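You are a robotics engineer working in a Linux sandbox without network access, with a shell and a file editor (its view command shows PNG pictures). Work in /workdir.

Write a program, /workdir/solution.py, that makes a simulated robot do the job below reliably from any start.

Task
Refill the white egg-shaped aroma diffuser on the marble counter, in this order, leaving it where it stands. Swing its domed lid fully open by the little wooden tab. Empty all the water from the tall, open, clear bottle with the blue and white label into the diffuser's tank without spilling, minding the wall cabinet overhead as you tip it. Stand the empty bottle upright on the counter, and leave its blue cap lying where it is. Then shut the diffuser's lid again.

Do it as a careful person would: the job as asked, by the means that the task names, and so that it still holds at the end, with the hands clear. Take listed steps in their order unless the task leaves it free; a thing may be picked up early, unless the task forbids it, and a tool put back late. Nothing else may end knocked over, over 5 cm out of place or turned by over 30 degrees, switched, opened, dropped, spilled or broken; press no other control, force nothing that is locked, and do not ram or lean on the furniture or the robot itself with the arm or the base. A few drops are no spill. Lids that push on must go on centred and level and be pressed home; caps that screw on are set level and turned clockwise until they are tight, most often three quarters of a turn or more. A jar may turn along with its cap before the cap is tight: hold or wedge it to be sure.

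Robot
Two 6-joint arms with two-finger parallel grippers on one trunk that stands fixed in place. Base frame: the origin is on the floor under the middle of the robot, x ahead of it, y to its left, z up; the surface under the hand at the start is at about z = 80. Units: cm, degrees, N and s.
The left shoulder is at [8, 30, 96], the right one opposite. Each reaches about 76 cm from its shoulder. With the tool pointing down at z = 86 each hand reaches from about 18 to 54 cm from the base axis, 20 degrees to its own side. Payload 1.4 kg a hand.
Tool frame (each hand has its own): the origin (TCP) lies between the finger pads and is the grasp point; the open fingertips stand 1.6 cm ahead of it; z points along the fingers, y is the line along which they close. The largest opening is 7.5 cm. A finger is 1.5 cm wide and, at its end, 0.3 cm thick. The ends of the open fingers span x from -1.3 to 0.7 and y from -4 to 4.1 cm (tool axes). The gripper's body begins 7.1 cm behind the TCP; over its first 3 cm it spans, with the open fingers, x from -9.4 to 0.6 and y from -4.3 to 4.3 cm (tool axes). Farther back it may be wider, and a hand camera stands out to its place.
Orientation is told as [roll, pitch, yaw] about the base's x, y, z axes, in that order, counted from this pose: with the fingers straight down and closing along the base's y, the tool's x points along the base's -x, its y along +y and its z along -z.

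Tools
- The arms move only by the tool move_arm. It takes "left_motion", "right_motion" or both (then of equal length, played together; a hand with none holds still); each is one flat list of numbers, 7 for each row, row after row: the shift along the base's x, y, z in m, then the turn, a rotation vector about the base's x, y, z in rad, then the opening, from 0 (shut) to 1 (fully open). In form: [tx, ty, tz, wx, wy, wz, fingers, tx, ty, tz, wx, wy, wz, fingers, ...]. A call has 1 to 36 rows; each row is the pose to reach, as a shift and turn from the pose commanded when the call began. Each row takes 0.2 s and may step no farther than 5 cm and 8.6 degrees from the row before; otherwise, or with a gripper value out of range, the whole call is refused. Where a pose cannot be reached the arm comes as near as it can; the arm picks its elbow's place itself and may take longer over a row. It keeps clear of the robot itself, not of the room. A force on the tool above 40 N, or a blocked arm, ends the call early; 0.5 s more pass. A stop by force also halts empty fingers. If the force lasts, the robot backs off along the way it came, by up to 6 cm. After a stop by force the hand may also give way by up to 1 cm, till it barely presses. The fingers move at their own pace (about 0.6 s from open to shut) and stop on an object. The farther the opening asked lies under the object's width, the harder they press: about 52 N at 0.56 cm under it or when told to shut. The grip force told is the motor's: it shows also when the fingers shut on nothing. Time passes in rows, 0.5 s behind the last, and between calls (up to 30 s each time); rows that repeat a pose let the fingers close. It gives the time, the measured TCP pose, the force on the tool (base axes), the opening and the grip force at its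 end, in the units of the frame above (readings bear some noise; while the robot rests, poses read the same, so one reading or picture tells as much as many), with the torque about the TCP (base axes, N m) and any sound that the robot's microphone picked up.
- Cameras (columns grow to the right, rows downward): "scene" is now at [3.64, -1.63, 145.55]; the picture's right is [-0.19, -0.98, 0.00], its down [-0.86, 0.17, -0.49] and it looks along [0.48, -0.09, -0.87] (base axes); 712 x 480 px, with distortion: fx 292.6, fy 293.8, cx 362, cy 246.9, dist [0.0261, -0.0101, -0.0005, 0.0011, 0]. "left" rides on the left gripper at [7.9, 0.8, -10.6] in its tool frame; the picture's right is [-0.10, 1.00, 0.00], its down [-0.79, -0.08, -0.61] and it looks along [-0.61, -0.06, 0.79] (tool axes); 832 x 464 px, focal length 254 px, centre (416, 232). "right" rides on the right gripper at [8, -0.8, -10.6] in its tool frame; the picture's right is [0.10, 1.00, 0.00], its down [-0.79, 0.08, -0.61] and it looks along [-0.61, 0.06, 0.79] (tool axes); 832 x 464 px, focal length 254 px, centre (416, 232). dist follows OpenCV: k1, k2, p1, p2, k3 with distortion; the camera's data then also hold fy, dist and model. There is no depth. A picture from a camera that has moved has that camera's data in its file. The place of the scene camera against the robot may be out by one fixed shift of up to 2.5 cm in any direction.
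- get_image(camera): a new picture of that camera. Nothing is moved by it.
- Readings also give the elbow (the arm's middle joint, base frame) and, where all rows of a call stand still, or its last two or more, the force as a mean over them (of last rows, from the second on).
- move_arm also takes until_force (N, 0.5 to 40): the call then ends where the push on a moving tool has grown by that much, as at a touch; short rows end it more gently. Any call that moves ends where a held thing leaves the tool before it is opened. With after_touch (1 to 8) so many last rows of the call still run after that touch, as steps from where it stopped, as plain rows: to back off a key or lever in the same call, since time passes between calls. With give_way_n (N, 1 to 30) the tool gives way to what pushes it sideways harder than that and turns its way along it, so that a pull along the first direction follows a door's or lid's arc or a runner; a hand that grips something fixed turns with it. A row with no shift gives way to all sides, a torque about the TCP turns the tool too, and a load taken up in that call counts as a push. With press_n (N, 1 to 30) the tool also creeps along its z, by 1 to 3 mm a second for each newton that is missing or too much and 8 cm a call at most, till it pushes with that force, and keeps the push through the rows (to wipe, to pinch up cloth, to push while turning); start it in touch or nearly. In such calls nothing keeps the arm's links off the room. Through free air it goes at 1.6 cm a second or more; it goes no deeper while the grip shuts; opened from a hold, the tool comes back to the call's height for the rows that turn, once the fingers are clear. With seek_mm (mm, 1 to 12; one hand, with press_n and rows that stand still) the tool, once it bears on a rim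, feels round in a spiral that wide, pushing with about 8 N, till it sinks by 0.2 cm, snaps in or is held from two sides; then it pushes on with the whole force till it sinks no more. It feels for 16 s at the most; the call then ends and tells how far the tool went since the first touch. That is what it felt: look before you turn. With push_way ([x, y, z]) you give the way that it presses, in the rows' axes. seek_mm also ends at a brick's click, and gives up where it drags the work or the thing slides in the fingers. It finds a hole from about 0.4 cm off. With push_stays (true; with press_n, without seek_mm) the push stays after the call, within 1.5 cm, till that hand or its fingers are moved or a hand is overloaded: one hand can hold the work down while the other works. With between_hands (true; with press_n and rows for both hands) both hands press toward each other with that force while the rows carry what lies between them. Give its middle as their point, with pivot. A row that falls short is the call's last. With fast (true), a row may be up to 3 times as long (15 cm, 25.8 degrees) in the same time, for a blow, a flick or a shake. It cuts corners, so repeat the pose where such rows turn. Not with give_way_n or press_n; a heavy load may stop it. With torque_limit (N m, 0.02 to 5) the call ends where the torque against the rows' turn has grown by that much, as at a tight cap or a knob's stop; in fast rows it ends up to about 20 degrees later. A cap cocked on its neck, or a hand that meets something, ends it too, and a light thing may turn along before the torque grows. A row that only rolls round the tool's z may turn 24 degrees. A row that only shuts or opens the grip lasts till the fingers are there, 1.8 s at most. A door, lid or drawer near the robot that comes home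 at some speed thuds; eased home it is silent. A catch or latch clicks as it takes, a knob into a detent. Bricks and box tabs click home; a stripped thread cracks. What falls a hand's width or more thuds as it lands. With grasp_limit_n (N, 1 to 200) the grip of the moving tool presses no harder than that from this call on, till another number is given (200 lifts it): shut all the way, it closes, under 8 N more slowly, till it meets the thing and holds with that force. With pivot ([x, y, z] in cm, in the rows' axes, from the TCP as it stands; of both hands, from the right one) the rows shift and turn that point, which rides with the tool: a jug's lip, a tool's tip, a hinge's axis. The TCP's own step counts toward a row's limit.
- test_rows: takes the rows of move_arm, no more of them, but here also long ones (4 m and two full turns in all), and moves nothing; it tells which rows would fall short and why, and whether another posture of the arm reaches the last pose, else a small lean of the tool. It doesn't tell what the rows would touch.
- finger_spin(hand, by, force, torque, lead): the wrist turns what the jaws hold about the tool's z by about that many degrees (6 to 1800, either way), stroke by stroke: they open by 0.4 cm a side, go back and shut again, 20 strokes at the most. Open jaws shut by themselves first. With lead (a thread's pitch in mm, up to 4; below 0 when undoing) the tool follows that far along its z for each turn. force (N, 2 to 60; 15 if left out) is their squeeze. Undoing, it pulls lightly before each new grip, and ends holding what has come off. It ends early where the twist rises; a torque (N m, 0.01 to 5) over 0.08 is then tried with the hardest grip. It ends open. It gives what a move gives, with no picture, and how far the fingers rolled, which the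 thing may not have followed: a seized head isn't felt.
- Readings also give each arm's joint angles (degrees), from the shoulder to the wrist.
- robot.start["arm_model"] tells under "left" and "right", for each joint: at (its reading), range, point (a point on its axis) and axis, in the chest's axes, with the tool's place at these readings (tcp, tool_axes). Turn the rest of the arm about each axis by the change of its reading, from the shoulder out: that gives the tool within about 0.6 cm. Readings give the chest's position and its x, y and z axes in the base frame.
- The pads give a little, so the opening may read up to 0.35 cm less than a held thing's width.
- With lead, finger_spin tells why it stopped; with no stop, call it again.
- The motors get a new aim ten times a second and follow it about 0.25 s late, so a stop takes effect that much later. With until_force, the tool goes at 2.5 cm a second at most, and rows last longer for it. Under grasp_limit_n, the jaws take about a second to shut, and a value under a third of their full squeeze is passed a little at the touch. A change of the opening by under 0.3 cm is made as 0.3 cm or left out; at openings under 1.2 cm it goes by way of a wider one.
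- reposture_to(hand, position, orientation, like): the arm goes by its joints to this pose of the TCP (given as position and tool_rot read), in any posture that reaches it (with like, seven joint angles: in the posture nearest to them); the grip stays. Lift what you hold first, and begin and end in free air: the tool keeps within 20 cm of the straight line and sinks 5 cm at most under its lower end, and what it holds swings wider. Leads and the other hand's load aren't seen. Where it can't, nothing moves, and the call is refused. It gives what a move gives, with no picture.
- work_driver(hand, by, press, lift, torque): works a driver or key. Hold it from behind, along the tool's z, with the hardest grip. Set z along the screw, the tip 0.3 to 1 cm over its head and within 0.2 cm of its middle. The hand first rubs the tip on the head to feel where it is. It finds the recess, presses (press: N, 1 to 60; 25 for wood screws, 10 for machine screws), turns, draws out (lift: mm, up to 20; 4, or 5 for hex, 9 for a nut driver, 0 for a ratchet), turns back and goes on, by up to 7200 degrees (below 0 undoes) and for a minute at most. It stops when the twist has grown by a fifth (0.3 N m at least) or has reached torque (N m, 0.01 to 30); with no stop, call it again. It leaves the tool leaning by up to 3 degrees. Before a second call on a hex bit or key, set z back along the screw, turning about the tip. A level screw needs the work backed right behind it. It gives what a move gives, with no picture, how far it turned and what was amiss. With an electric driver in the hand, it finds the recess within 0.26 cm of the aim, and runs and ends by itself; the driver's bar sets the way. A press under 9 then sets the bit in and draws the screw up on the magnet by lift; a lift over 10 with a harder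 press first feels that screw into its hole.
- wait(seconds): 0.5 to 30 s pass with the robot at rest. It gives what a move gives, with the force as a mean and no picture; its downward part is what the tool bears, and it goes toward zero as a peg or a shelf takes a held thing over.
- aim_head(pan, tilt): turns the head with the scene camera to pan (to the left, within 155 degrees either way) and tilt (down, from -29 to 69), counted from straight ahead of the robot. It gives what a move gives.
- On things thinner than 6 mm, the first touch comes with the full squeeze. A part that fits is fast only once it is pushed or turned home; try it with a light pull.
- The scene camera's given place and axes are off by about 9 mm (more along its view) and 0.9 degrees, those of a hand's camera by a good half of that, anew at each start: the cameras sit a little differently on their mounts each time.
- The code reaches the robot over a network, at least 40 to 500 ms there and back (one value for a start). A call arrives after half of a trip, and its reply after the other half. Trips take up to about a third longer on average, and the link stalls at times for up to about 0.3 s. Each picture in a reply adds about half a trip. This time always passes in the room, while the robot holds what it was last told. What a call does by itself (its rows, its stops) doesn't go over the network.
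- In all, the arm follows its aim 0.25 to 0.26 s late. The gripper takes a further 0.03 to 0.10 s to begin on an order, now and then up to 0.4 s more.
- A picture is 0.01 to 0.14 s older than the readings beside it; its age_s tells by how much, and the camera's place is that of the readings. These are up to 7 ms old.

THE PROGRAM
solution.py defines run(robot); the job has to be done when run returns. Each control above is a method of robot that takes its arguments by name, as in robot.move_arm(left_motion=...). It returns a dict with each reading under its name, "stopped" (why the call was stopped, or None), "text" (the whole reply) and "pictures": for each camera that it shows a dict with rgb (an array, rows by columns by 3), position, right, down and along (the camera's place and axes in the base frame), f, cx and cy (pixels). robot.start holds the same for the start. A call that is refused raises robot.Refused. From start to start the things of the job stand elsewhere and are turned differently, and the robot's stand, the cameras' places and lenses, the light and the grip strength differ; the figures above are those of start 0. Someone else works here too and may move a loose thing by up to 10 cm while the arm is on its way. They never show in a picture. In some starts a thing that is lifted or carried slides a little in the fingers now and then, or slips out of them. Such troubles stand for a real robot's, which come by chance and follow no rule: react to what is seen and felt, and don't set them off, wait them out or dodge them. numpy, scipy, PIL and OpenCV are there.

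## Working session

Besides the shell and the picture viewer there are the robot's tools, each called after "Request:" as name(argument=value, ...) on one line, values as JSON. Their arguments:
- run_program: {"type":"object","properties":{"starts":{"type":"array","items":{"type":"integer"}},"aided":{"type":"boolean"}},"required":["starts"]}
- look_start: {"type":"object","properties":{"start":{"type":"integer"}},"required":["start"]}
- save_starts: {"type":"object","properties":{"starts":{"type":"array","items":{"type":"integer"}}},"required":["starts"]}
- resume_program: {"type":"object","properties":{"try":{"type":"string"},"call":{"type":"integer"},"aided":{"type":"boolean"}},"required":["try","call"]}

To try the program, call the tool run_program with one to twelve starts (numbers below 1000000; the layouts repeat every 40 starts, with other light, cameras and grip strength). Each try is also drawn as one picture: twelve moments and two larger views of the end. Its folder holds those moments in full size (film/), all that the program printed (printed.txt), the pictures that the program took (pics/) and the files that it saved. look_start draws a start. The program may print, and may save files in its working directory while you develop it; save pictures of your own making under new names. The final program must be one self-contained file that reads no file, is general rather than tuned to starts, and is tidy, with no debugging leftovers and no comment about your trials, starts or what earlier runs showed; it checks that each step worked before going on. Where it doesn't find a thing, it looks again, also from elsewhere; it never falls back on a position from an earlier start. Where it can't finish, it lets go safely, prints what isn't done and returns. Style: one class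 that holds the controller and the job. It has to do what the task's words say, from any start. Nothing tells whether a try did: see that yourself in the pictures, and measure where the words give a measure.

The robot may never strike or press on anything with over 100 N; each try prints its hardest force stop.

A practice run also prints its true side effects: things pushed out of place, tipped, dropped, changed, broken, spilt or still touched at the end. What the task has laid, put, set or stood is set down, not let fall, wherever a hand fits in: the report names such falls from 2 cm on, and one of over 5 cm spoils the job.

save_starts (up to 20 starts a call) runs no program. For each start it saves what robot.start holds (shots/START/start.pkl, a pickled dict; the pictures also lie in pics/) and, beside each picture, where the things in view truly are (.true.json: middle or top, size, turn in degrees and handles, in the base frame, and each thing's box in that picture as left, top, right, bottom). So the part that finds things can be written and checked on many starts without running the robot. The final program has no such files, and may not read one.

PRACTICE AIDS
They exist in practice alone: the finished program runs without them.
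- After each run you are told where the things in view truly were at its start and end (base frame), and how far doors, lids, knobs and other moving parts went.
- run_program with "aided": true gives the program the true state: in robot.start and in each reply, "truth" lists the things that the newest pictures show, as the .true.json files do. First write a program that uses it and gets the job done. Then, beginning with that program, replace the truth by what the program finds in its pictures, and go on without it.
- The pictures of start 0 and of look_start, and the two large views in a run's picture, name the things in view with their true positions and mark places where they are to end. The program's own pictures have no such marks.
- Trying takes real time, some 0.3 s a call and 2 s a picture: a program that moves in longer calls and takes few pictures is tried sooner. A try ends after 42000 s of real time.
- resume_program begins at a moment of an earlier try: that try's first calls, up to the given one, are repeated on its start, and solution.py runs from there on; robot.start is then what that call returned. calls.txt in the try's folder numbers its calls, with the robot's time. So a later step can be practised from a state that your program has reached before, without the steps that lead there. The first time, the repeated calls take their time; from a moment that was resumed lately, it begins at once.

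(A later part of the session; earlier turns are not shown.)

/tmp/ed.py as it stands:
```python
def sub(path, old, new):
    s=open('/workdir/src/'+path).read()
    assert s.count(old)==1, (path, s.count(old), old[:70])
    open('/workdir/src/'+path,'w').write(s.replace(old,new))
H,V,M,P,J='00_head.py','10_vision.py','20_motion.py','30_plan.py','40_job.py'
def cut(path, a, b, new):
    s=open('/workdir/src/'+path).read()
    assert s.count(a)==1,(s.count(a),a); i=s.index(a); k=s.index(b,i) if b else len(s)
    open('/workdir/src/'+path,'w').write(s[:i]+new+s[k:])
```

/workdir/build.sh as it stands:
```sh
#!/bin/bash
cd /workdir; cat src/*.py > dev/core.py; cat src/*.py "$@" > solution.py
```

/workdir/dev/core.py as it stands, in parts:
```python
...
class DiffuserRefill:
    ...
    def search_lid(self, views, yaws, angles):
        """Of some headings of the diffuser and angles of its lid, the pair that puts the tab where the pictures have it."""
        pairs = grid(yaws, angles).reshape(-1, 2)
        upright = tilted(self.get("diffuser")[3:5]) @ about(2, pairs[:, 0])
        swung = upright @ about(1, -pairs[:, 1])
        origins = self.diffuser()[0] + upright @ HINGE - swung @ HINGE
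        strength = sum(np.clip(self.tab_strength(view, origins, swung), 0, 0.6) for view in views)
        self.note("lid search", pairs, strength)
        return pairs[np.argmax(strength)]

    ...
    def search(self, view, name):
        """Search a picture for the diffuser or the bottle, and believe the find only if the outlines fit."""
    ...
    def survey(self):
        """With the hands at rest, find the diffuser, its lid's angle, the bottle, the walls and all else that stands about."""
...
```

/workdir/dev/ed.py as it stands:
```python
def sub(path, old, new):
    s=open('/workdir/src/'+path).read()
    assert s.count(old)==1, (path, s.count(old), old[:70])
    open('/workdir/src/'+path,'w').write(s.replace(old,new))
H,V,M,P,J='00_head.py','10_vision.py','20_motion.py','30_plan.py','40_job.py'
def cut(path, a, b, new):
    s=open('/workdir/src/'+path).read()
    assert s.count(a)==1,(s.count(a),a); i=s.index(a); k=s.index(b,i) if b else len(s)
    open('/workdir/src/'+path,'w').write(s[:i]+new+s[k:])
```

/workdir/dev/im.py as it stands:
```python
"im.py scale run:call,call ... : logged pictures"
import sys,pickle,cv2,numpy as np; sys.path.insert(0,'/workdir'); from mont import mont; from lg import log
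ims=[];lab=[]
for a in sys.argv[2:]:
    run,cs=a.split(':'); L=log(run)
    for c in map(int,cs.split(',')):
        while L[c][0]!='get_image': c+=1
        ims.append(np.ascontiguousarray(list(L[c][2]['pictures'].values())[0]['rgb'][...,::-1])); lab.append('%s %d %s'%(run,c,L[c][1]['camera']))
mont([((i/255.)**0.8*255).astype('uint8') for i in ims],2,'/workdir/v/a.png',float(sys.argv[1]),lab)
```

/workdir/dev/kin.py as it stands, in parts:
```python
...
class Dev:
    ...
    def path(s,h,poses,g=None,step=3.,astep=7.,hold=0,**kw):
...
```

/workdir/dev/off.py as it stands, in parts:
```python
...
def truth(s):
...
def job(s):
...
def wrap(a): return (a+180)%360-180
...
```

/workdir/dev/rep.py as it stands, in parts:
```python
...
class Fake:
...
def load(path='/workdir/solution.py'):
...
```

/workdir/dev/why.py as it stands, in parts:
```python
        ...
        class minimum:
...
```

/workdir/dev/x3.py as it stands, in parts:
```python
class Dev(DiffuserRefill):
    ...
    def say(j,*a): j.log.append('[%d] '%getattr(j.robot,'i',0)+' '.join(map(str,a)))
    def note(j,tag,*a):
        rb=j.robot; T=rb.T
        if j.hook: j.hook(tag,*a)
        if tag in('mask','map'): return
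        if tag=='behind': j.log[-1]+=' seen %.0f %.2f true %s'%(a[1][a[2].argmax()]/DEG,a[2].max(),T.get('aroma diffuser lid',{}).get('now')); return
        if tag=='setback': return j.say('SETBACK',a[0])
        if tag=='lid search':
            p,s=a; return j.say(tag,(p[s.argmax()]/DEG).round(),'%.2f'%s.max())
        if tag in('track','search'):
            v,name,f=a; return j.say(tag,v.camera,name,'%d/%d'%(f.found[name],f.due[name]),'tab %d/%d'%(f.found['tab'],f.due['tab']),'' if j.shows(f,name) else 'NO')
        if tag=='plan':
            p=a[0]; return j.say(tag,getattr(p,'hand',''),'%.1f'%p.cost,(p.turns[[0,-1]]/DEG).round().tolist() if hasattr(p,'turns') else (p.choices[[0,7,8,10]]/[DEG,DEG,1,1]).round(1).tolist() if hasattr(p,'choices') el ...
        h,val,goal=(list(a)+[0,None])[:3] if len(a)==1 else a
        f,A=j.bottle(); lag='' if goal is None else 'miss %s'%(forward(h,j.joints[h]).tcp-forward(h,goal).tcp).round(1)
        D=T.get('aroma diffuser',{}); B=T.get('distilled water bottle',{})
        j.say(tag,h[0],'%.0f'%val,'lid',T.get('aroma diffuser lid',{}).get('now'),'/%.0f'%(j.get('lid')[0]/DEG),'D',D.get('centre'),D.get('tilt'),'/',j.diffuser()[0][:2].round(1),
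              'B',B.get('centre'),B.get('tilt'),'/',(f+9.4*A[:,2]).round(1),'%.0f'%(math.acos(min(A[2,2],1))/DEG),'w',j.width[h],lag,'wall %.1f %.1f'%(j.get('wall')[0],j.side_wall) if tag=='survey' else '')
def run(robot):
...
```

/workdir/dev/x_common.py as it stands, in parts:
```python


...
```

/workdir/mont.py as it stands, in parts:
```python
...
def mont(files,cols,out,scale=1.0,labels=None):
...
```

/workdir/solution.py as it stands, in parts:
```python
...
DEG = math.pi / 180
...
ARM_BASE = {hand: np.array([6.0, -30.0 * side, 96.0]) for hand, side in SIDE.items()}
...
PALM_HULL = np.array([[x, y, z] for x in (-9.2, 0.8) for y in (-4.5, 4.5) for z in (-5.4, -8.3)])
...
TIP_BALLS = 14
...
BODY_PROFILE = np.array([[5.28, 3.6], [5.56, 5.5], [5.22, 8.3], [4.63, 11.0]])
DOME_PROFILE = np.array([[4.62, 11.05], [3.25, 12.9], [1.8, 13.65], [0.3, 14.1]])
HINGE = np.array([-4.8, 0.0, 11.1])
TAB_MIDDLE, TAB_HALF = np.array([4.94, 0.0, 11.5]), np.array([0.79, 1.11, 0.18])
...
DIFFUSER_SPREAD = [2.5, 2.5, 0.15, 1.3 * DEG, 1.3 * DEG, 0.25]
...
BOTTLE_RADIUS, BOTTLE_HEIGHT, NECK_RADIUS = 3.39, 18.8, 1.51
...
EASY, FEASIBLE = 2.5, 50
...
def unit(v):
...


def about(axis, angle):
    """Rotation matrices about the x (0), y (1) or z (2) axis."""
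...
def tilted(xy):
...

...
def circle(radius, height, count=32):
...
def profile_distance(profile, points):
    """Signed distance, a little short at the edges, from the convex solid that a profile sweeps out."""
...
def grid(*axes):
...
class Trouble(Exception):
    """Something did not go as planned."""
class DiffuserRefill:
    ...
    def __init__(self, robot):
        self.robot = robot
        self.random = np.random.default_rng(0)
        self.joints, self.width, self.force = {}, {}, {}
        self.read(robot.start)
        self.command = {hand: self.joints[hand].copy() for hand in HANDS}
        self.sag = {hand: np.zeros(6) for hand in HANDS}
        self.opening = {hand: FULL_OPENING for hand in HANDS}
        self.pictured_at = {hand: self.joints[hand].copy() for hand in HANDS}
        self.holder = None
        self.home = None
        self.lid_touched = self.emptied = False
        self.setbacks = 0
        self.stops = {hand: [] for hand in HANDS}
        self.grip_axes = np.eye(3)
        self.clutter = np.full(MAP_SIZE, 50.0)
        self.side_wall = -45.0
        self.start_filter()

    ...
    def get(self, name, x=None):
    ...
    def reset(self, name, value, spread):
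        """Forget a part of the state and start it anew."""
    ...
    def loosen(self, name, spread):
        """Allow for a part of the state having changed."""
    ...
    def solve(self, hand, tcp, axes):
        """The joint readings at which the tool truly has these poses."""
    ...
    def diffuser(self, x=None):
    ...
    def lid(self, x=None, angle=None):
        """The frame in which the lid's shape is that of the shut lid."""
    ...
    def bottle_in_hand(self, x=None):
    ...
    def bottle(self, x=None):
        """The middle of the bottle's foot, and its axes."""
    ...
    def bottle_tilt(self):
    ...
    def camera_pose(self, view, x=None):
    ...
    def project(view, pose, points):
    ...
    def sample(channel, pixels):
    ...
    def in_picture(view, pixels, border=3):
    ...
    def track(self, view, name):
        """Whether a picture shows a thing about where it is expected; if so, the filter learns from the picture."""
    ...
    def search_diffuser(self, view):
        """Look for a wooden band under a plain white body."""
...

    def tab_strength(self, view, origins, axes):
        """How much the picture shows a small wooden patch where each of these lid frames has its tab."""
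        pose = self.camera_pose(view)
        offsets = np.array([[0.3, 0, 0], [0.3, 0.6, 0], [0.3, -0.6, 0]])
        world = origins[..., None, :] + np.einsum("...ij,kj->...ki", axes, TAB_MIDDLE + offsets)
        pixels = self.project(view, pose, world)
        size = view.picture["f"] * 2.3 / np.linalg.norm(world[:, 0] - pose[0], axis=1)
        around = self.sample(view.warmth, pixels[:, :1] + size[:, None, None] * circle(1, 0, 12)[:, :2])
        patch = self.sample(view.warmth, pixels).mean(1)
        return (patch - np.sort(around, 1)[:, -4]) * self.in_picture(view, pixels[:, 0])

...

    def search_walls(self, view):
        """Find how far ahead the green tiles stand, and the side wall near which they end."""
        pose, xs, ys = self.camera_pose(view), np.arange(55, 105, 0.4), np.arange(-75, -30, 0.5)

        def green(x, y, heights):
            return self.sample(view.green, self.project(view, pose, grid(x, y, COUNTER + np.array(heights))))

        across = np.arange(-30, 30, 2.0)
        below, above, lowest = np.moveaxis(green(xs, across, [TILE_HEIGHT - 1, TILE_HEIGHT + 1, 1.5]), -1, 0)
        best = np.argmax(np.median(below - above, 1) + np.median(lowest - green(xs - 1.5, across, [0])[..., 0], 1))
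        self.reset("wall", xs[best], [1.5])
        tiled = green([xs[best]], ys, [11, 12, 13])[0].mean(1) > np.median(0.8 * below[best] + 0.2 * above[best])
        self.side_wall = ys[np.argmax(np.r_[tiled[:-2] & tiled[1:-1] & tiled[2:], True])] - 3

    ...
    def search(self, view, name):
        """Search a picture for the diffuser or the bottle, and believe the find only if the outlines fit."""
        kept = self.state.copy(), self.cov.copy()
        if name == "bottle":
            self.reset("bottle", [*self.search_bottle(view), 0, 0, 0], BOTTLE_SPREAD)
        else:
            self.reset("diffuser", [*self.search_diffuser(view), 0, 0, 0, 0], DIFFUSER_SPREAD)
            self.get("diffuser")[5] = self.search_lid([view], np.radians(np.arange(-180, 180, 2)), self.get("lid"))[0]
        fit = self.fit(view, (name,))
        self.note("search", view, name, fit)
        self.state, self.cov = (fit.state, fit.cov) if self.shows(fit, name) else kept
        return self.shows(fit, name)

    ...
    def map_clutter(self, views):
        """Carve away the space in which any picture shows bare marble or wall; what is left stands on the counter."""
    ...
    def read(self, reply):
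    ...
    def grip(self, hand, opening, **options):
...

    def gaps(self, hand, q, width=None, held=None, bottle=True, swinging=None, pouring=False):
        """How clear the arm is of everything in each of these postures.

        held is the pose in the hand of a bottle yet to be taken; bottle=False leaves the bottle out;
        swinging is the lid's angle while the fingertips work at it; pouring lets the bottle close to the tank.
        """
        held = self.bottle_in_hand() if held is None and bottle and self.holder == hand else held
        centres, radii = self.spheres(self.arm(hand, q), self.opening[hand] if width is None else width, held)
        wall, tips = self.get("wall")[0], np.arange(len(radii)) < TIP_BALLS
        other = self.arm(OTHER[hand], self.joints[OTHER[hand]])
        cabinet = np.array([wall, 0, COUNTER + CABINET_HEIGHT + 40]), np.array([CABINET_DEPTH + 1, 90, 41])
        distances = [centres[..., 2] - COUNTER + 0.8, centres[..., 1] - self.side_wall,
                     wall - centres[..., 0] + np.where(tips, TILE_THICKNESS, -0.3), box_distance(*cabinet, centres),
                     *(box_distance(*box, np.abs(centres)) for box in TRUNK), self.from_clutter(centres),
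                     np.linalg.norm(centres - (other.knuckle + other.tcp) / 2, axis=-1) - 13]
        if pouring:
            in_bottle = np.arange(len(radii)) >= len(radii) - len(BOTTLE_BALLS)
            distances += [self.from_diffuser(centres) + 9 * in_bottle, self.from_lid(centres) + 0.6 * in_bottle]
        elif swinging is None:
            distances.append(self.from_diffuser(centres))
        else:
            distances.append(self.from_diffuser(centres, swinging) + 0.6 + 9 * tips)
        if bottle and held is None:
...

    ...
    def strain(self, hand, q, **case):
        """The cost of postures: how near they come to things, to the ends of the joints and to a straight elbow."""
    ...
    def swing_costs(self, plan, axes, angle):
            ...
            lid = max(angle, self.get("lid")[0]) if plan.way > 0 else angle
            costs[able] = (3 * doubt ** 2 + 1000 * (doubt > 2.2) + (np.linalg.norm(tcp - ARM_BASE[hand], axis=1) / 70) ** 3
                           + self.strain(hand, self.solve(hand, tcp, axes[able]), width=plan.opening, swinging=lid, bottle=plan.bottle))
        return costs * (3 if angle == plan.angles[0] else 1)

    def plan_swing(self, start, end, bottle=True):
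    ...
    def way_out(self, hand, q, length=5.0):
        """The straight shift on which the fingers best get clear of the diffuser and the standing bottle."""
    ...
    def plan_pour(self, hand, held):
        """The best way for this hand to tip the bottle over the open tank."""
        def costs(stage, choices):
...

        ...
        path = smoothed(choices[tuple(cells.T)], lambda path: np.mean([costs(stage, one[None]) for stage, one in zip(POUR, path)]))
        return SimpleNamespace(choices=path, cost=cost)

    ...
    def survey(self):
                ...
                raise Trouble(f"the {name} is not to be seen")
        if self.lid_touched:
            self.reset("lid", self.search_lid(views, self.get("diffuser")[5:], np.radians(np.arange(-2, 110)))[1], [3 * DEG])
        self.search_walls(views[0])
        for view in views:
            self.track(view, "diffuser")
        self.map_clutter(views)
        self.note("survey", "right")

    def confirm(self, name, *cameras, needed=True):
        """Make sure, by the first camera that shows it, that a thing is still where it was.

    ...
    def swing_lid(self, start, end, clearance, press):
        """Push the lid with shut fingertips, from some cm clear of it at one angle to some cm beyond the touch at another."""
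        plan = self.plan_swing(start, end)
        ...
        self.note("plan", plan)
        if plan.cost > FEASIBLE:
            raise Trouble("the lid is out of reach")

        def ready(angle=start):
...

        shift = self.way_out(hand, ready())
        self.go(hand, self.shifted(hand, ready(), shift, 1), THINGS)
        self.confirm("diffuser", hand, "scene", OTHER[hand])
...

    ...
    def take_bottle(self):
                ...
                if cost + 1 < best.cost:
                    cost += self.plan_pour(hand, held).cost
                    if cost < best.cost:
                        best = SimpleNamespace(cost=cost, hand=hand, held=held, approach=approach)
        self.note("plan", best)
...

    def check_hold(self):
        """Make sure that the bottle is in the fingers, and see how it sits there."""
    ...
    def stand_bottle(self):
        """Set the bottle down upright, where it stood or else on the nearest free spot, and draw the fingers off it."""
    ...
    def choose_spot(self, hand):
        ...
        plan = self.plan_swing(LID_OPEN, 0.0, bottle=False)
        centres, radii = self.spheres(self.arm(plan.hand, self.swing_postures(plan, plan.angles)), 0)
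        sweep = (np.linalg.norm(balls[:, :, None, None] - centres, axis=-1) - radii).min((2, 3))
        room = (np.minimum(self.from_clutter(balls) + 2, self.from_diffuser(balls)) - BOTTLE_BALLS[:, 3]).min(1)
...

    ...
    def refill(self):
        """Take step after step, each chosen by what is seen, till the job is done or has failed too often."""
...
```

```bash
cd /workdir && cat > dev/e8.py <<'E'
from ed import *
sub(P,'swinging=None, pouring=False):','swinging=None, finger=0, pouring=False):')
sub(P,'''swinging is the lid's angle while the fingertips work at it; pouring lets the bottle close to the tank.''','''swinging is the lid's angle while the fingertips, or that of one finger, work at it;
        pouring lets the bottle close to the tank.''')
sub(P,'''        wall, tips = self.get("wall")[0], np.arange(len(radii)) < TIP_BALLS
''','''        wall, number = self.get("wall")[0], np.arange(len(radii))
        tips = (number < TIP_BALLS) & (finger * (-1) ** number >= 0)
''')
sub(P,'in_bottle = np.arange(len(radii)) >= len','in_bottle = number >= len')
sub(P,'''            costs[able] = (3 * doubt ** 2 + 1000 * (doubt > 2.2) + (np.linalg.norm(tcp - ARM_BASE[hand], axis=1) / 70) ** 3
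                           + self.strain(hand, self.solve(hand, tcp, axes[able]), width=plan.opening, swinging=lid, bottle=plan.bottle))
''','''            costs[able] = (3 * doubt ** 2 + 1000 * (doubt > 2.2) + (np.linalg.norm(tcp - ARM_BASE[hand], axis=1) / 70) ** 3
                           + self.strain(hand, self.solve(hand, tcp, axes[able]), width=plan.opening, swinging=lid,
                                         finger=plan.finger, bottle=plan.bottle))
''')
sub(J,'''        shift = self.way_out(hand, ready())
''','''        self.grip(hand, plan.opening)
        shift = self.way_out(hand, ready())
''')
sub(J,'Push the lid with shut fingertips, from','Push the lid with the fingertips, from')
sub(J,'plan.angles)), 0)\n','plan.angles)), plan.opening)\n')
cut(V,'    def tab_strength(self','    def search_walls','''    def tab_evidence(self, views, origins, axes):
        """For some frames of the lid, how much the pictures speak for a small wooden patch at the tab, or against it."""
        total = 0
        for view in views:
            pose = self.camera_pose(view)
            world = origins[:, None] + (TAB_MIDDLE + [[0.3, 0, 0], [0.3, 0.6, 0], [0.3, -0.6, 0]]) @ np.swapaxes(axes, 1, 2)
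            pixels = self.project(view, pose, world)
            size = view.picture["f"] * 2.3 / np.linalg.norm(world[:, 0] - pose[0], axis=1)
            around = self.sample(view.warmth, pixels[:, :1] + size[:, None, None] * circle(1, 0, 12)[:, :2])
            strength = np.clip(self.sample(view.warmth, pixels).mean(1) - np.sort(around, 1)[:, -4], 0, 0.6)
            ray = world[:, :1] + np.arange(1, 12, 1.0)[:, None] * unit(pose[0] - world[:, :1])
            clear = np.minimum(profile_distance(DOME_PROFILE, (ray - origins[:, None]) @ axes),
                               profile_distance(BODY_PROFILE, ray - self.diffuser()[0])).min(1)
            shown = np.clip(0.7 + 1.5 * clear, 0, 1) * self.in_picture(view, pixels[:, 0])
            total += shown * (strength - 0.2 * (self.sample(view.grey, pixels[:, 0]) > 110))
        return total

    def lid_follows(self, views, angle, way):
        """Take the lid to be at an angle, unless the pictures show its tab well short of that."""
        angles = np.radians(np.arange(-2, 110, 2))
        evidence = self.tab_evidence(views, *self.lid(angle=angles))
        behind = way * (angle - angles) > 14 * DEG
        self.note("behind", angle, angles, evidence)
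        follows = evidence[behind].max(initial=0) < max(0.2, 2 * evidence[~behind].max())
        self.reset("lid", angle if follows else angles[np.argmax(evidence)], [3 * DEG])
        return follows

    def search_lid(self, views):
        """Turn the diffuser, and swing its lid if that was touched, to put the tab where the pictures have it."""
        yaw = self.get("diffuser")[5]
        angles = np.radians(np.arange(-2, 110, 1.5)) if self.lid_touched else [0.0]
        turns, angles = grid(np.radians(np.arange(-180, 180, 3)), angles).reshape(-1, 2).T
        upright = tilted(self.get("diffuser")[3:5]) @ about(2, yaw + turns)
        swung = upright @ about(1, -angles)
        evidence = self.tab_evidence(views, self.diffuser()[0] + upright @ HINGE - swung @ HINGE, swung)
        best = np.argmax(evidence - 0.3 * self.lid_touched * np.minimum(np.abs(turns), 1))
        self.note("lid search", np.column_stack([yaw + turns, angles]), evidence, best)
        self.get("diffuser")[5] += turns[best]
        self.loosen("diffuser", [0, 0, 0, 0, 0, min(abs(turns[best]), 0.15)])
        if self.lid_touched:
            self.reset("lid", angles[best], [3 * DEG])
        return evidence[best] > 0.1

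''')
sub(V,'''            self.reset("diffuser", [*self.search_diffuser(view), 0, 0, 0, 0], DIFFUSER_SPREAD)
            self.get("diffuser")[5] = self.search_lid([view], np.radians(np.arange(-180, 180, 2)), self.get("lid"))[0]
''','''            self.reset("diffuser", [*self.search_diffuser(view), 0, 0, 0, self.get("diffuser")[5]], DIFFUSER_SPREAD)
            self.search_lid([view])
''')
cut(J,'''        if self.lid_touched:
            self.reset("lid", self.search_lid''','''        self.map_clutter(views)''','''        self.search_walls(views[0])
        for _ in range(2):
            seen = self.search_lid(views)
            for view in views:
                self.track(view, "diffuser")
''')
sub(J,'''        self.note("survey", "right")
''','''        self.note("survey", "right")
        if not seen:
            raise Trouble("the lid's tab is not to be seen")
''')
s=open('/workdir/dev/x_common.py').read()
s=s.replace("p,s=a; return j.say(tag,(p[s.argmax()]/DEG).round(),'%.2f'%s.max())","p,s,b=a; return j.say(tag,(p[b]/DEG).round(),'%.2f'%s[b])")
s=s.replace("j.say(tag,getattr(p,'hand',''),","j.say(tag,getattr(p,'hand',''),*((p.spot,p.finger) if hasattr(p,'spot') else ()),").replace("p.choices[[0,7,8,10]]","p.choices[[0,7,8,9,11]]")
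open('/workdir/dev/x_common.py','w').write(s)
E
python3 dev/e8.py;  ./build.sh dev/x_common.py dev/x3.py; cat > dev/g6.py <<'E'
"collect the surveys of old runs: state before, the three pictures, truth"
from rep import *
import io,contextlib,copy
for run in sys.argv[1:]:
    m=load(f'/workdir/runs/{run}/solution.py'); rb=Fake(run); j=m.Dev(rb); j.log=[]; S=[]
    def hook(i,n,kw):
        if i>5 and rb.L[i][0]=='aim_head':
            T=dict(rb.T); [T.update({t['name']:t for t in rb.L[i+k][2].get('truth',[])}) for k in (1,2,3)]
            S.append((i,copy.deepcopy({k:v for k,v in vars(j).items() if k not in('robot','log','clutter')}),T))
    rb.hook=hook
    try:
        with contextlib.redirect_stdout(io.StringIO()): j.refill()
    except End: pass
    pickle.dump(S,open(f'/workdir/keep/{run}/surveys.pkl','wb')); print(run,len(S),rb.i,len(rb.L),flush=True)
E
(python3 dev/g6.py 023_start{1,11,12,13,15,18} > v/o1.txt &  python3 dev/g6.py 023_start{19,24,25,27,33,38} > v/o2.txt; wait); cat v/o1.txt v/o2.txt
```

```text
Still running in the background as job /tmp/bash_jobs.1000/d7a754a07d75 (pid 4596).
```

```bash
cd /workdir && cat > dev/g7.py <<'E'
"redo the logged surveys with the present code"
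from rep import *
import copy
m=load()
for run in sys.argv[1:]:
    rb=Fake(run); out=[]; prev=None
    for i,V,T in pickle.load(open(f'/workdir/keep/{run}/surveys.pkl','rb')):
        j=m.Dev(rb); j.log=[]; vars(j).update(copy.deepcopy(V)); rb.i=i-1; j.withdraw=lambda *a:None; e=''
        try: j.survey()
        except m.Trouble as t: e=' !'+str(t)[4:12]
        D=T['aroma diffuser']; ev=[l.split()[-1] for l in j.log if 'lid search' in l]
        out.append('%d: y%+.0f l%.0f%+.0f ev%s%s'%(i,(j.get('diffuser')[5]/m.DEG-D['yaw']+270)%360-180,T['aroma diffuser lid']['now'],j.get('lid')[0]/m.DEG-T['aroma diffuser lid']['now'],ev[-1] if ev else '',e))
    print(run[4:],' | '.join(out),flush=True)
E
sleep 240; cat v/o1.txt v/o2.txt
```

```text
023_start1 8 307 308
023_start11 9 190 240
023_start12 12 291 292
023_start13 9 256 257
023_start19 5 212 213
023_start24 2 99 187
023_start25 4 189 190
023_start27 8 334 342
023_start33 8 256 257
023_start38 4 183 184
```

```bash
cd /workdir; export OMP_NUM_THREADS=1 OPENBLAS_NUM_THREADS=1; (python3 dev/g7.py 023_start{1,11,12,13,15,18} > v/o1.txt &  python3 dev/g7.py 023_start{19,24,25,27,33,38} > v/o2.txt; wait); cat v/o1.txt v/o2.txt
```

```text
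Traceback (most recent call last):
  File "/workdir/dev/g7.py", line 9, in <module>
    try: j.survey()
         ~~~~~~~~^^
  File "/workdir/solution.py", line 1276, in survey
    seen = self.search_lid(views)
  File "/workdir/solution.py", line 768, in search_lid
    self.note("lid search", np.column_stack([yaw + turns, angles]), evidence, best)
    ~~~~~~~~~^^^^^^^^^^^^^^^^^^^^^^^^^^^^^^^^^^^^^^^^^^^^^^^^^^^^^^^^^^^^^^^^^^^^^^
  File "/workdir/solution.py", line 1555, in note
    p,s=a; return j.say(tag,(p[s.argmax()]/DEG).round(),'%.2f'%s.max())
    ^^^
ValueError: too many values to unpack (expected 2)
Traceback (most recent call last):
  File "/workdir/dev/g7.py", line 9, in <module>
    try: j.survey()
         ~~~~~~~~^^
  File "/workdir/solution.py", line 1276, in survey
    seen = self.search_lid(views)
  File "/workdir/solution.py", line 768, in search_lid
    self.note("lid search", np.column_stack([yaw + turns, angles]), evidence, best)
    ~~~~~~~~~^^^^^^^^^^^^^^^^^^^^^^^^^^^^^^^^^^^^^^^^^^^^^^^^^^^^^^^^^^^^^^^^^^^^^^
  File "/workdir/solution.py", line 1555, in note
    p,s=a; return j.say(tag,(p[s.argmax()]/DEG).round(),'%.2f'%s.max())
    ^^^
ValueError: too many values to unpack (expected 2)
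```

```bash
cd /workdir && python3 - <<'E'
f='/workdir/dev/x3.py'; s=open(f).read()
s=s.replace("p,s=a; return j.say(tag,(p[s.argmax()]/DEG).round(),'%.2f'%s.max())","p,s,b=a; return j.say(tag,(p[b]/DEG).round(),'%.2f'%s[b])")
s=s.replace("j.say(tag,getattr(p,'hand',''),","j.say(tag,getattr(p,'hand',''),*((p.spot,p.finger) if hasattr(p,'spot') else ()),").replace("p.choices[[0,7,8,10]]","p.choices[[0,7,8,9,11]]")
s=s.replace("'w',j.width[h],lag,","'w',j.width[h],lag,'sag%.1f'%np.abs(j.sag[h]/DEG).max(),")
open(f,'w').write(s)
E
./build.sh dev/x_common.py dev/x3.py; export OMP_NUM_THREADS=1 OPENBLAS_NUM_THREADS=1; (python3 dev/g7.py 023_start{1,11,12,13,15,18} > v/o1.txt &  python3 dev/g7.py 023_start{19,24,25,27,33,38} > v/o2.txt; wait); cat v/o1.txt v/o2.txt
```

```text
start1 9: y-7 l-0+0 ev1.17 | 58: y+1 l29+0 ev0.71 | 88: y+4 l35+0 ev1.33 | 112: y+4 l36+1 ev1.46 | 153: y+8 l60+0 ev0.92 | 193: y-1 l105+0 ev0.91 | 245: y+1 l105-0 ev1.07 | 304: y-0 l-0+0 ev1.19
start11 9: y-3 l-0+0 ev1.10 | 43: y-0 l-0-0 ev1.00 | 60: y-0 l-0-0 ev0.56 | 85: y-1 l-0-0 ev0.60 | 105: y-2 l-0-0 ev0.52 | 120: y-3 l-0-0 ev0.49 | 134: y-1 l-0-0 ev0.56 | 159: y-1 l-0-0 ev0.57 | 179: y+0 l-0-0 ev0.52
start12 9: y-1 l-0+0 ev0.61 | 39: y-109 l-0+18 ev0.84 | 68: y-107 l-0+21 ev0.48 | 115: y-70 l-0+12 ev0.82 | 146: y-1 l0+3 ev0.58 | 185: y-3 l-0+2 ev0.59 | 204: y-73 l-0+12 ev0.70 | 250: y+166 l-0+45 ev0.49 | 264: y-137 l-0+78 ev !bottle i | 270: y-137 l-0+78 ev !bottle i | 276: y-1 l-0+1 ev0.51 | 286: y-142 l-0+77 ev !bottle i
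start13 9: y-3 l-0+0 ev1.51 | 71: y+2 l98+5 ev0.47 | 122: y+1 l99+2 ev0.59 | 138: y-2 l99+4 ev0.81 | 158: y-1 l99+2 ev1.01 | 192: y-0 l98+2 ev0.81 | 207: y-1 l100-0 ev0.77 | 225: y-2 l98+1 ev1.40 | 242: y-2 l98+0 ev0.80
start15 9: y-5 l-0+0 ev1.74 | 69: y-0 l105-1 ev1.02 | 119: y-1 l105-1 ev1.16 | 179: y+0 l-0+0 ev1.78
start18 9: y+2 l-0+0 ev1.48 | 68: y+0 l105-2 ev1.59 | 117: y+0 l105-2 ev1.58 | 150: y+0 l94+9 ev !bottle i | 156: y+0 l95+9 ev !bottle i | 162: y+0 l95+9 ev !bottle i | 168: y+0 l95+8 ev !bottle i | 174: y+0 l95+8 ev !bottle i | 180: y+0 l95+8 ev !bottle i | 186: y+0 l95+8 ev !bottle i
start19 9: y-1 l-0+0 ev1.20 | 38: y+0 l-0+0 ev0.58 | 97: y-3 l105-1 ev1.80 | 147: y-2 l105-1 ev1.80 | 209: y+2 l-0+1 ev1.04
start24 9: y-0 l-0+0 ev1.09 | 70: y+1 l105-2 ev1.80
start25 9: y-1 l-0+0 ev1.20 | 75: y+0 l105-3 ev1.61 | 123: y+1 l105-2 ev1.45 | 186: y-0 l-0-0 ev1.20
start27 9: y-2 l-0+0 ev1.12 | 62: y-4 l55-0 ev0.92 | 98: y+1 l37+1 ev1.80 | 118: y+0 l23+1 ev1.19 | 141: y+1 l10+1 ev1.07 | 178: y+0 l-0+1 ev0.83 | 206: y+0 l-0+1 ev0.87 | 269: y+1 l104-2 ev1.80
start33 9: y-1 l-0+0 ev0.92 | 24: y-0 l-0+0 ev0.56 | 39: y+2 l-0+0 ev0.91 | 59: y-0 l-0+0 ev0.86 | 79: y-3 l-0+0 ev0.85 | 146: y+2 l101-4 ev1.80 | 194: y+1 l102-4 ev1.80 | 253: y-1 l-0+1 ev0.90
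start38 9: y-3 l-0+0 ev1.20 | 72: y-2 l105-2 ev1.24 | 121: y-2 l105-2 ev1.24 | 180: y-1 l-0+0 ev1.20
```

```bash
cd /workdir && cat > dev/g8.py <<'E'
from rep import *
import copy
m=load(); run=sys.argv[1]; rb=Fake(run); ims=[]; lab=[]
for i,V,T in pickle.load(open(f'/workdir/keep/{run}/surveys.pkl','rb')):
    if str(i) not in sys.argv[2:]: continue
    j=m.Dev(rb); j.log=[]; vars(j).update(copy.deepcopy(V)); rb.i=i-1; j.withdraw=lambda *a:None
    try: j.survey()
    except m.Trouble as t: print(t)
    print(' ; '.join(l[5:60] for l in j.log[:-1]))
    for k,cam in enumerate(m.CAMERAS):
        v=j.view(cam,rb.L[i+1+k][2]['pictures'][cam]); pose=j.camera_pose(v)
        o,A=j.lid(); tab=m.TAB_MIDDLE+m.TAB_HALF*m.grid([-1,1],[-1,1],[-1,1]).reshape(-1,3); d,D=j.diffuser()
        c=j.project(v,pose,d+9*m.UP); h=int(v.picture['f']*13/((d+9*m.UP-pose[0])@pose[1][:,2])); sc=150/h
        M=np.array([[sc,0,150-c[0]*sc],[0,sc,150-c[1]*sc]]); im=cv2.warpAffine(np.ascontiguousarray(v.picture['rgb'][...,::-1]),M,(300,300),flags=cv2.INTER_CUBIC)
        for u in j.project(v,pose,tab@A.T+o): cv2.circle(im,tuple((M@[*u,1]).round().astype(int).tolist()),1,(255,0,255),-1)
        ims.append(im); lab.append('%d %s %.2f'%(i,cam,j.tab_evidence([v],o[None],A[None])[0]))
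mont(ims,3,'/workdir/v/a.png',1,lab)
E
python3 dev/g8.py 023_start12 39 115 250
```

```text
track scene bottle 93/116 tab 3/8  ; track scene diffuser 23/32 tab 3/8  ; lid search [-76.  -0.] 0.40 ; track scene diffuser 23/34 tab 2/9  ; track right diffuser 35/54 tab 0/10  ; track left diffuser 28/40 tab 0/0  ; lid search [-131.   18.] 0.84 ; track scene diffuser 24/37 tab 2/11  ; track right diffuser 42/59 tab 3/13  ; track left diffuser 31/48 tab 4/9 
 track scene bottle 95/113 tab 3/8  ;  track scene diffuser 23/33 tab 3/8  ;  lid search [-97.  12.] 0.86 ;  track scene diffuser 24/36 tab 4/11  ;  track right diffuser 29/38 tab 0/0  ;  track left diffuser 48/66 tab 5/11  ;  lid search [-98.  13.] 0.82 ;  track scene diffuser 26/37 tab 4/11  ;  track right diffuser 33/40 tab 0/0  ;  track left diffuser 45/63 tab 5/11 
 track scene bottle 95/116 tab 0/12  ;  track scene diffuser 32/47 tab 0/12  ;  lid search [-214.   44.] 0.59 ;  track scene diffuser 39/47 tab 5/10  ;  track right diffuser 29/38 tab 0/0  ;  track left diffuser 38/57 tab 2/14  ;  lid search [-222.   44.] 0.49 ;  track scene diffuser 37/46 tab 5/11  ;  track right diffuser 33/41 tab 0/0  ;  track left diffuser 39/59 tab 2/14 
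```

View /workdir/v/a.png

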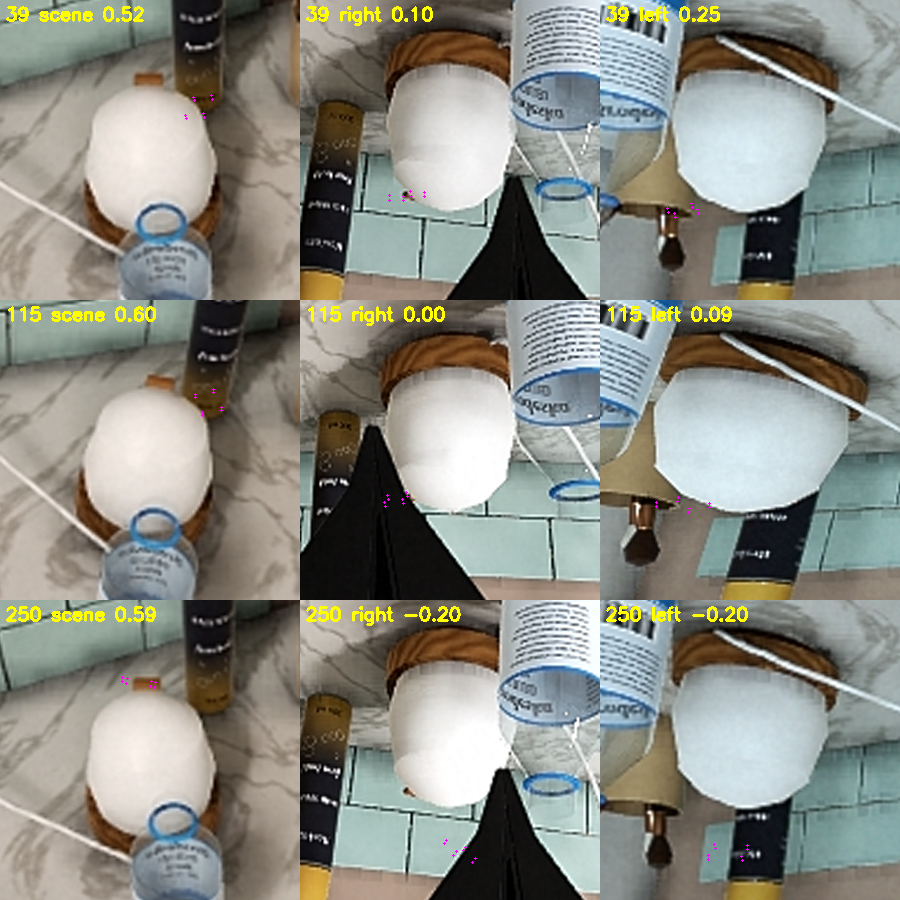

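```bash
cd /workdir && cat > dev/e8.py <<'E'
from ed import *
sub(V,'''    def lid_follows(self''','''    def dome_doubt(self, views, origins, axes):
        """For some frames of the lid, how much colour the pictures show where its white dome should be."""
        world = origins[:, None] + np.vstack([circle(3.8, 11.5, 8), circle(2, 13, 4)]) @ np.swapaxes(axes, 1, 2)
        total = 0
        for view in views:
            pose = self.camera_pose(view)
            dome, body = (self.project(view, pose, points) for points in (world, self.diffuser()[0] + circle(3, 8)))
            colour = sum(np.abs(self.sample(channel, dome) - np.median(self.sample(channel, body))) for channel in (view.warmth, view.green))
            total += 6 * np.clip(colour - 0.09, 0, 0.12).mean(1)
        return total

    def lid_follows(self''')
sub(V,'''        evidence = self.tab_evidence(views, self.diffuser()[0] + upright @ HINGE - swung @ HINGE, swung)
        best = np.argmax(evidence - 0.3 *''','''        origins = self.diffuser()[0] + upright @ HINGE - swung @ HINGE
        evidence = self.tab_evidence(views, origins, swung)
        best = np.argmax(evidence - self.dome_doubt(views, origins, swung) - 0.4 *''')
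sub(V,'''            total += shown * (strength - 0.2 * (self.sample(view.grey, pixels[:, 0]) > 110))
''','''            behind_hand = self.sample(view.grey, pixels[:, 0]) < 70
            total += shown * np.maximum(strength - 0.15, -0.15 * ~behind_hand)
''')
sub(V,'max(0.2, 2 * evidence','max(0.15, 2 * evidence')
E
python3 dev/e8.py; ./build.sh dev/x_common.py dev/x3.py; export OMP_NUM_THREADS=1 OPENBLAS_NUM_THREADS=1; (python3 dev/g7.py 023_start{1,11,12} > v/o1.txt &  python3 dev/g7.py 023_start{13,19,27,33,38} > v/o2.txt; wait); cat v/o1.txt v/o2.txt
```

```text
start1 9: y-4 l-0+0 ev0.89 | 58: y+1 l29+0 ev0.61 | 88: y+5 l35+1 ev0.88 | 112: y+4 l36+1 ev1.01 | 153: y+8 l60+0 ev0.82 | 193: y-1 l105+0 ev0.67 | 245: y+0 l105-0 ev0.82 | 304: y-0 l-0+0 ev0.89
start11 9: y-3 l-0+0 ev0.85 | 43: y-0 l-0-0 ev0.70 | 60: y-0 l-0-0 ev0.41 | 85: y-1 l-0-0 ev0.45 | 105: y-2 l-0-0 ev0.37 | 120: y-3 l-0-0 ev0.34 | 134: y+0 l-0-0 ev0.38 | 159: y-1 l-0-0 ev0.42 | 179: y-0 l-0-0 ev0.38
start12 9: y-54 l-0+0 ev0.45 | 39: y-58 l-0+0 ev0.30 | 68: y-53 l-0+2 ev0.29 | 115: y-57 l-0+2 ev0.45 | 146: y-1 l0+2 ev0.44 | 185: y-3 l-0+2 ev0.44 | 204: y+1 l-0+1 ev0.44 | 250: y+0 l-0+1 ev0.44 | 264: y-137 l-0+78 ev !bottle i | 270: y-137 l-0+78 ev !bottle i | 276: y-1 l-0+1 ev0.36 | 286: y-142 l-0+77 ev !bottle i
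start13 9: y-1 l-0+0 ev1.13 | 71: y+2 l98+6 ev0.30 | 122: y+0 l99+1 ev0.33 | 138: y+1 l99+1 ev0.52 | 158: y-1 l99+2 ev0.76 | 192: y-0 l98+2 ev0.51 | 207: y-1 l100-1 ev0.46 | 225: y-2 l98+1 ev0.95 | 242: y-2 l98+0 ev0.49
start19 9: y-2 l-0+0 ev0.90 | 38: y+0 l-0+0 ev0.44 | 97: y-3 l105-1 ev1.35 | 147: y-2 l105-1 ev1.35 | 209: y+2 l-0+1 ev0.74
start27 9: y-2 l-0+0 ev0.82 | 62: y-4 l55-0 ev0.82 | 98: y+1 l37+1 ev1.35 | 118: y+0 l23+1 ev0.93 | 141: y+1 l10+1 ev0.80 | 178: y+0 l-0+1 ev0.53 | 206: y+0 l-0+1 ev0.57 | 269: y-1 l104-1 ev1.35
start33 9: y-1 l-0+0 ev0.62 | 24: y-0 l-0+0 ev0.41 | 39: y+2 l-0+0 ev0.61 | 59: y-0 l-0+0 ev0.56 | 79: y-3 l-0+0 ev0.55 | 146: y+2 l101-3 ev1.35 | 194: y+1 l102-3 ev1.35 | 253: y-1 l-0+0 ev0.60
start38 9: y-3 l-0+0 ev0.90 | 72: y-2 l105-2 ev0.99 | 121: y-2 l105-2 ev0.88 | 180: y-1 l-0+0 ev0.90
```

```bash
cd /workdir && cat > dev/e8.py <<'E'
from ed import *
sub(V,'view.picture["f"] * 2.3 / np.linalg.norm(world[:, 0] - pose[0], axis=1)','view.picture["f"] * 2.0 / np.maximum((world[:, 0] - pose[0]) @ pose[1][:, 2], 1)')
sub(V,'np.sort(around, 1)[:, -4], 0, 0.6)','np.sort(around, 1)[:, -3:].mean(1), 0, 0.7)')
E
python3 dev/e8.py; ./build.sh dev/x_common.py dev/x3.py; export OMP_NUM_THREADS=1 OPENBLAS_NUM_THREADS=1; (python3 dev/g7.py 023_start{1,11,12} > v/o1.txt &  python3 dev/g7.py 023_start{13,15,25,27,33} > v/o2.txt; wait); cat v/o1.txt v/o2.txt; cat > dev/g9.py <<'E'
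from off import *
o=[]
for s in range(40):
    j,st=job(s); v=j.view('scene',st['pictures']['scene']); j.search_walls(v); ok=j.search(v,'diffuser'); a,A=j.lid()
    o.append('%d:%+.0f/%.2f'%(s,wrap(j.get('diffuser')[5]/DEG-truth(s)['aroma diffuser']['yaw']+90),j.tab_evidence([v],a[None],A[None])[0]) if ok else '%d:-'%s)
print(' '.join(o))
E
python3 dev/g9.py
```

```text
start1 9: y-4 l-0+0 ev1.06 | 58: y+2 l29+0 ev0.70 | 88: y+5 l35+1 ev0.96 | 112: y+4 l36+1 ev1.10 | 153: y+8 l60+0 ev0.91 | 193: y-1 l105+0 ev0.76 | 245: y-1 l105+0 ev0.85 | 304: y-0 l-0+0 ev0.95
start11 9: y-2 l-0+0 ev0.94 | 43: y-0 l-0-0 ev0.79 | 60: y-0 l-0-0 ev0.39 | 85: y-1 l-0-0 ev0.42 | 105: y-2 l-0-0 ev0.35 | 120: y-3 l-0-0 ev0.32 | 134: y+0 l-0-0 ev0.35 | 159: y-1 l-0-0 ev0.39 | 179: y+0 l-0-0 ev0.34
start12 9: y+1 l-0+0 ev0.45 | 39: y-0 l-0+3 ev0.55 | 68: y-52 l-0+2 ev0.14 | 115: y-59 l-0+3 ev0.31 | 146: y-1 l0+2 ev0.54 | 185: y-3 l-0+2 ev0.53 | 204: y+1 l-0+1 ev0.54 | 250: y+0 l-0+1 ev0.53 | 264: y-137 l-0+78 ev !bottle i | 270: y-137 l-0+78 ev !bottle i | 276: y-1 l-0+1 ev0.47 | 286: y-142 l-0+77 ev !bottle i
start13 9: y-1 l-0+0 ev1.12 | 71: y-0 l98+3 ev0.29 | 122: y+0 l99+1 ev0.31 | 138: y-2 l99+4 ev0.34 | 158: y-1 l99+2 ev0.69 | 192: y+0 l98+2 ev0.44 | 207: y+1 l100+1 ev0.39 | 225: y-0 l98+3 ev0.94 | 242: y+1 l98+2 ev0.46
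start15 9: y-5 l-0+0 ev1.30 | 69: y+0 l105-1 ev0.61 | 119: y-1 l105-1 ev0.78 | 179: y+1 l-0+1 ev1.46
start25 9: y+2 l-0+0 ev1.02 | 75: y+1 l105-3 ev1.34 | 123: y+0 l105-3 ev1.36 | 186: y-0 l-0-0 ev1.10
start27 9: y-2 l-0+0 ev0.91 | 62: y-4 l55-1 ev0.73 | 98: y+1 l37+1 ev1.26 | 118: y+1 l23+2 ev1.12 | 141: y+1 l10+1 ev0.89 | 178: y+0 l-0+1 ev0.60 | 206: y+0 l-0+1 ev0.66 | 269: y+1 l104-1 ev1.62
start33 9: y-0 l-0+0 ev0.68 | 24: y-0 l-0+0 ev0.39 | 39: y+2 l-0+0 ev0.58 | 59: y+1 l-0+0 ev0.54 | 79: y-4 l-0+0 ev0.50 | 146: y+2 l101-4 ev1.58 | 194: y+1 l102-4 ev1.64 | 253: y+1 l-0+0 ev0.66
0:+93/-0.05 1:+1/0.55 2:-1/0.55 3:+2/0.55 4:-2/0.55 5:-14/0.22 6:-1/0.55 7:-2/0.55 8:+1/0.53 9:+2/0.55 10:-1/0.55 11:-0/0.55 12:-1/0.55 13:-0/0.55 14:+0/0.55 15:-4/0.55 16:-3/0.55 17:-1/0.55 18:+1/0.55 19:-2/0.55 20:+0/0.55 21:+3/0.55 22:+1/0.55 23:+1/0.55 24:-79/-0.12 25:-0/0.55 26:+2/0.55 27:-0/0.55 28:-1/0.55 29:-1/0.55 30:+1/0.55 31:+1/0.55 32:+2/0.55 33:-1/0.55 34:+1/0.55 35:+1/0.55 36:+1/0.55 37:+1/0.55 38:+3/0.55 39:-1/0.55
```

```bash
cd /workdir && cat > dev/e8.py <<'E'
from ed import *
cut(J,'''        for _ in range(2):
            seen = self.search_lid''','''        self.map_clutter(views)''','''        doubts = self.cov.copy()
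        for view in views[1:]:
            self.track(view, "diffuser")
        self.cov = doubts
        seen = self.search_lid(views)
        for view in views:
            self.track(view, "diffuser")
''')
sub(P,'''        return SimpleNamespace(choices=path, cost=cost)''','''        overhang = ((PALM_HULL - held[0]) @ held[1][:, 2]).max() - BOTTLE_HEIGHT
        return SimpleNamespace(choices=path, cost=cost + 2 * max(overhang - 0.9, 0) ** 2)''')
sub(J,'''                    cost += self.plan_pour(hand, held).cost
                    if cost < best.cost:
                        best = SimpleNamespace(cost=cost, hand=hand, held=held, approach=approach)''','''                    pour_cost = self.plan_pour(hand, held).cost
                    if cost + pour_cost < best.cost:
                        best = SimpleNamespace(cost=cost + pour_cost, hand=hand, held=held, approach=approach)
                        self.pour_cost = pour_cost''')
sub(J,'''        if plan.cost > FEASIBLE:
            self.stand_bottle()''','''        if plan.cost > min(1.5 * self.pour_cost + 4 + 2 * self.setbacks, FEASIBLE):
            self.stand_bottle()''')
sub(H,'''        self.home = None
''','''        self.home = None
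        self.pour_cost = 0.0
''')
E
python3 dev/e8.py; ./build.sh dev/x_common.py dev/x3.py; cat > dev/g10.py <<'E'
"how large a slide in the fingers is recovered"
from rep import *
import io,contextlib,copy,os
run=sys.argv[1]; f=f'/workdir/keep/{run}/holds.pkl'
if not os.path.exists(f):
    m=load(f'/workdir/runs/{run}/solution.py'); rb=Fake(run,int(sys.argv[2])); j=m.Dev(rb); j.log=[]; S=[]
    def hook(i,n,kw):
        if j.holder and rb.L[i][0]=='get_image' and rb.L[i][1]['camera']==j.holder: S.append((i,copy.deepcopy({k:v for k,v in vars(j).items() if k not in('robot','log','clutter')})))
    rb.hook=hook
    try:
        with contextlib.redirect_stdout(io.StringIO()): j.refill()
    except End: pass
    pickle.dump(S,open(f,'wb'))
m=load(); rb=Fake(run)
for i,V in pickle.load(open(f,'rb'))[1::2]:
    o=''
    for d in ((1.5,0,0),(4,0,0),(-2,0,0),(0,1.2,0),(0,0,12),(0,0,-12),(0,0,25),(0,0,-25),(2,1,15),(4,0,-15)):
        j=m.Dev(rb); j.log=[]; vars(j).update(copy.deepcopy(V)); t=j.bottle_tilt(); a,A=j.bottle(); lip=a+A@m.LIP
        b=j.get('bottle'); foot,ax=j.bottle_in_hand(); R=m.about(1,d[2]*m.DEG); b[:3]=R@foot-[d[0],0,d[1]]; j.grip_axes=R@j.grip_axes
        for k in range(3):
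            rb.i=i-1
            try: j.check_hold(); break
            except m.Trouble: pass
        else: k=9
        a,A=j.bottle(); o+=' %d/%.1f'%(k,np.linalg.norm(a+A@m.LIP-lip))
    print(run,i,'tilt %.0f'%(t/m.DEG),o,flush=True)
E
export OMP_NUM_THREADS=1 OPENBLAS_NUM_THREADS=1; (python3 dev/g10.py 023_start25 122 > v/o1.txt &  python3 dev/g10.py 023_start15 118 > v/o2.txt; wait); cat v/o1.txt v/o2.txt
```

```text
023_start25 93 tilt 2  0/1.0 9/4.0 1/0.5 0/0.5 0/0.5 0/0.8 9/3.4 1/2.2 9/2.2 1/2.8
023_start25 96 tilt 2  0/0.2 9/4.0 0/2.1 0/0.5 0/0.6 0/0.3 2/0.6 9/3.5 9/2.0 9/4.3
023_start25 99 tilt 44  0/0.2 9/4.0 0/2.0 0/0.5 0/0.5 0/0.2 1/0.5 0/0.3 9/2.1 1/2.5
023_start25 107 tilt 130  0/0.0 9/4.0 0/2.1 0/0.5 0/0.5 0/0.1 1/2.4 1/1.3 9/2.1 9/4.2
023_start25 112 tilt 2  0/0.6 9/4.0 0/2.0 0/0.5 0/0.5 0/0.2 1/3.1 1/3.4 1/2.8 9/4.0
023_start15 89 tilt 1  0/0.2 9/4.0 2/0.0 0/0.0 0/0.1 0/0.1 2/0.2 1/0.3 2/3.4 9/3.9
023_start15 92 tilt 1  0/0.1 9/4.0 0/0.1 0/0.1 0/0.2 0/0.0 1/0.2 0/2.2 0/0.2 9/4.0
023_start15 95 tilt 44  0/0.5 9/4.0 1/0.1 0/0.1 0/0.3 0/0.2 2/0.3 0/0.8 0/0.3 1/0.6
023_start15 102 tilt 130  0/0.4 1/0.2 1/0.1 0/0.1 0/0.1 0/0.2 1/0.0 1/0.4 0/1.7 1/0.4
023_start15 107 tilt 3  0/0.1 9/4.0 1/0.2 0/0.3 0/0.3 0/0.1 2/0.3 2/1.7 1/0.3 9/3.9
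```

```bash
cd /workdir && for r in runs/02[13]_start*; do awk '/lifted/{h=1} /down/{h=0} h&&/track (right|left) bottle/{printf "%s ",$5}' $r/notes.txt; echo -n " | "; done; python3 dev/im.py 0.5 023_start25:93,99,107 023_start15:89
```

```text
42/58 37/57 37/58 38/58 35/50 34/51 34/50 43/48  | 35/50 41/64 29/50 35/54 40/60 35/57 35/51 34/51  | 41/53 39/49 42/54 39/50 45/57 36/44 43/52 47/59  | 46/63 50/66 43/61 44/59 42/56 45/61 47/63 46/63  | 36/41 44/49 45/50 44/50 33/39 43/48 38/43 38/45  |  |  | 66/79 65/79 70/84 67/83 71/84 70/84 64/80 66/80  | 45/51 38/45 40/51 36/46 38/48 41/48 40/44 29/36  | 51/72 63/71 61/69 53/61 70/72 47/63 49/60 53/64  | 30/36 31/37 31/38 27/34 31/40 27/35 31/40 30/37  | 36/55 36/58 41/60 38/52 36/52 37/51 46/55 43/54  | 68/71 42/51 51/59 63/71 46/51 58/60 40/45 41/44  | 51/55 40/44 37/41 47/49 36/40 38/43 39/43 41/47 40/48 47/52 42/50 43/51  | 37/43 30/36 32/37 34/41 36/44 29/36 42/50 35/41  | 43/50 42/51 43/51 45/54 45/55 39/49 48/65 54/68  | 
```

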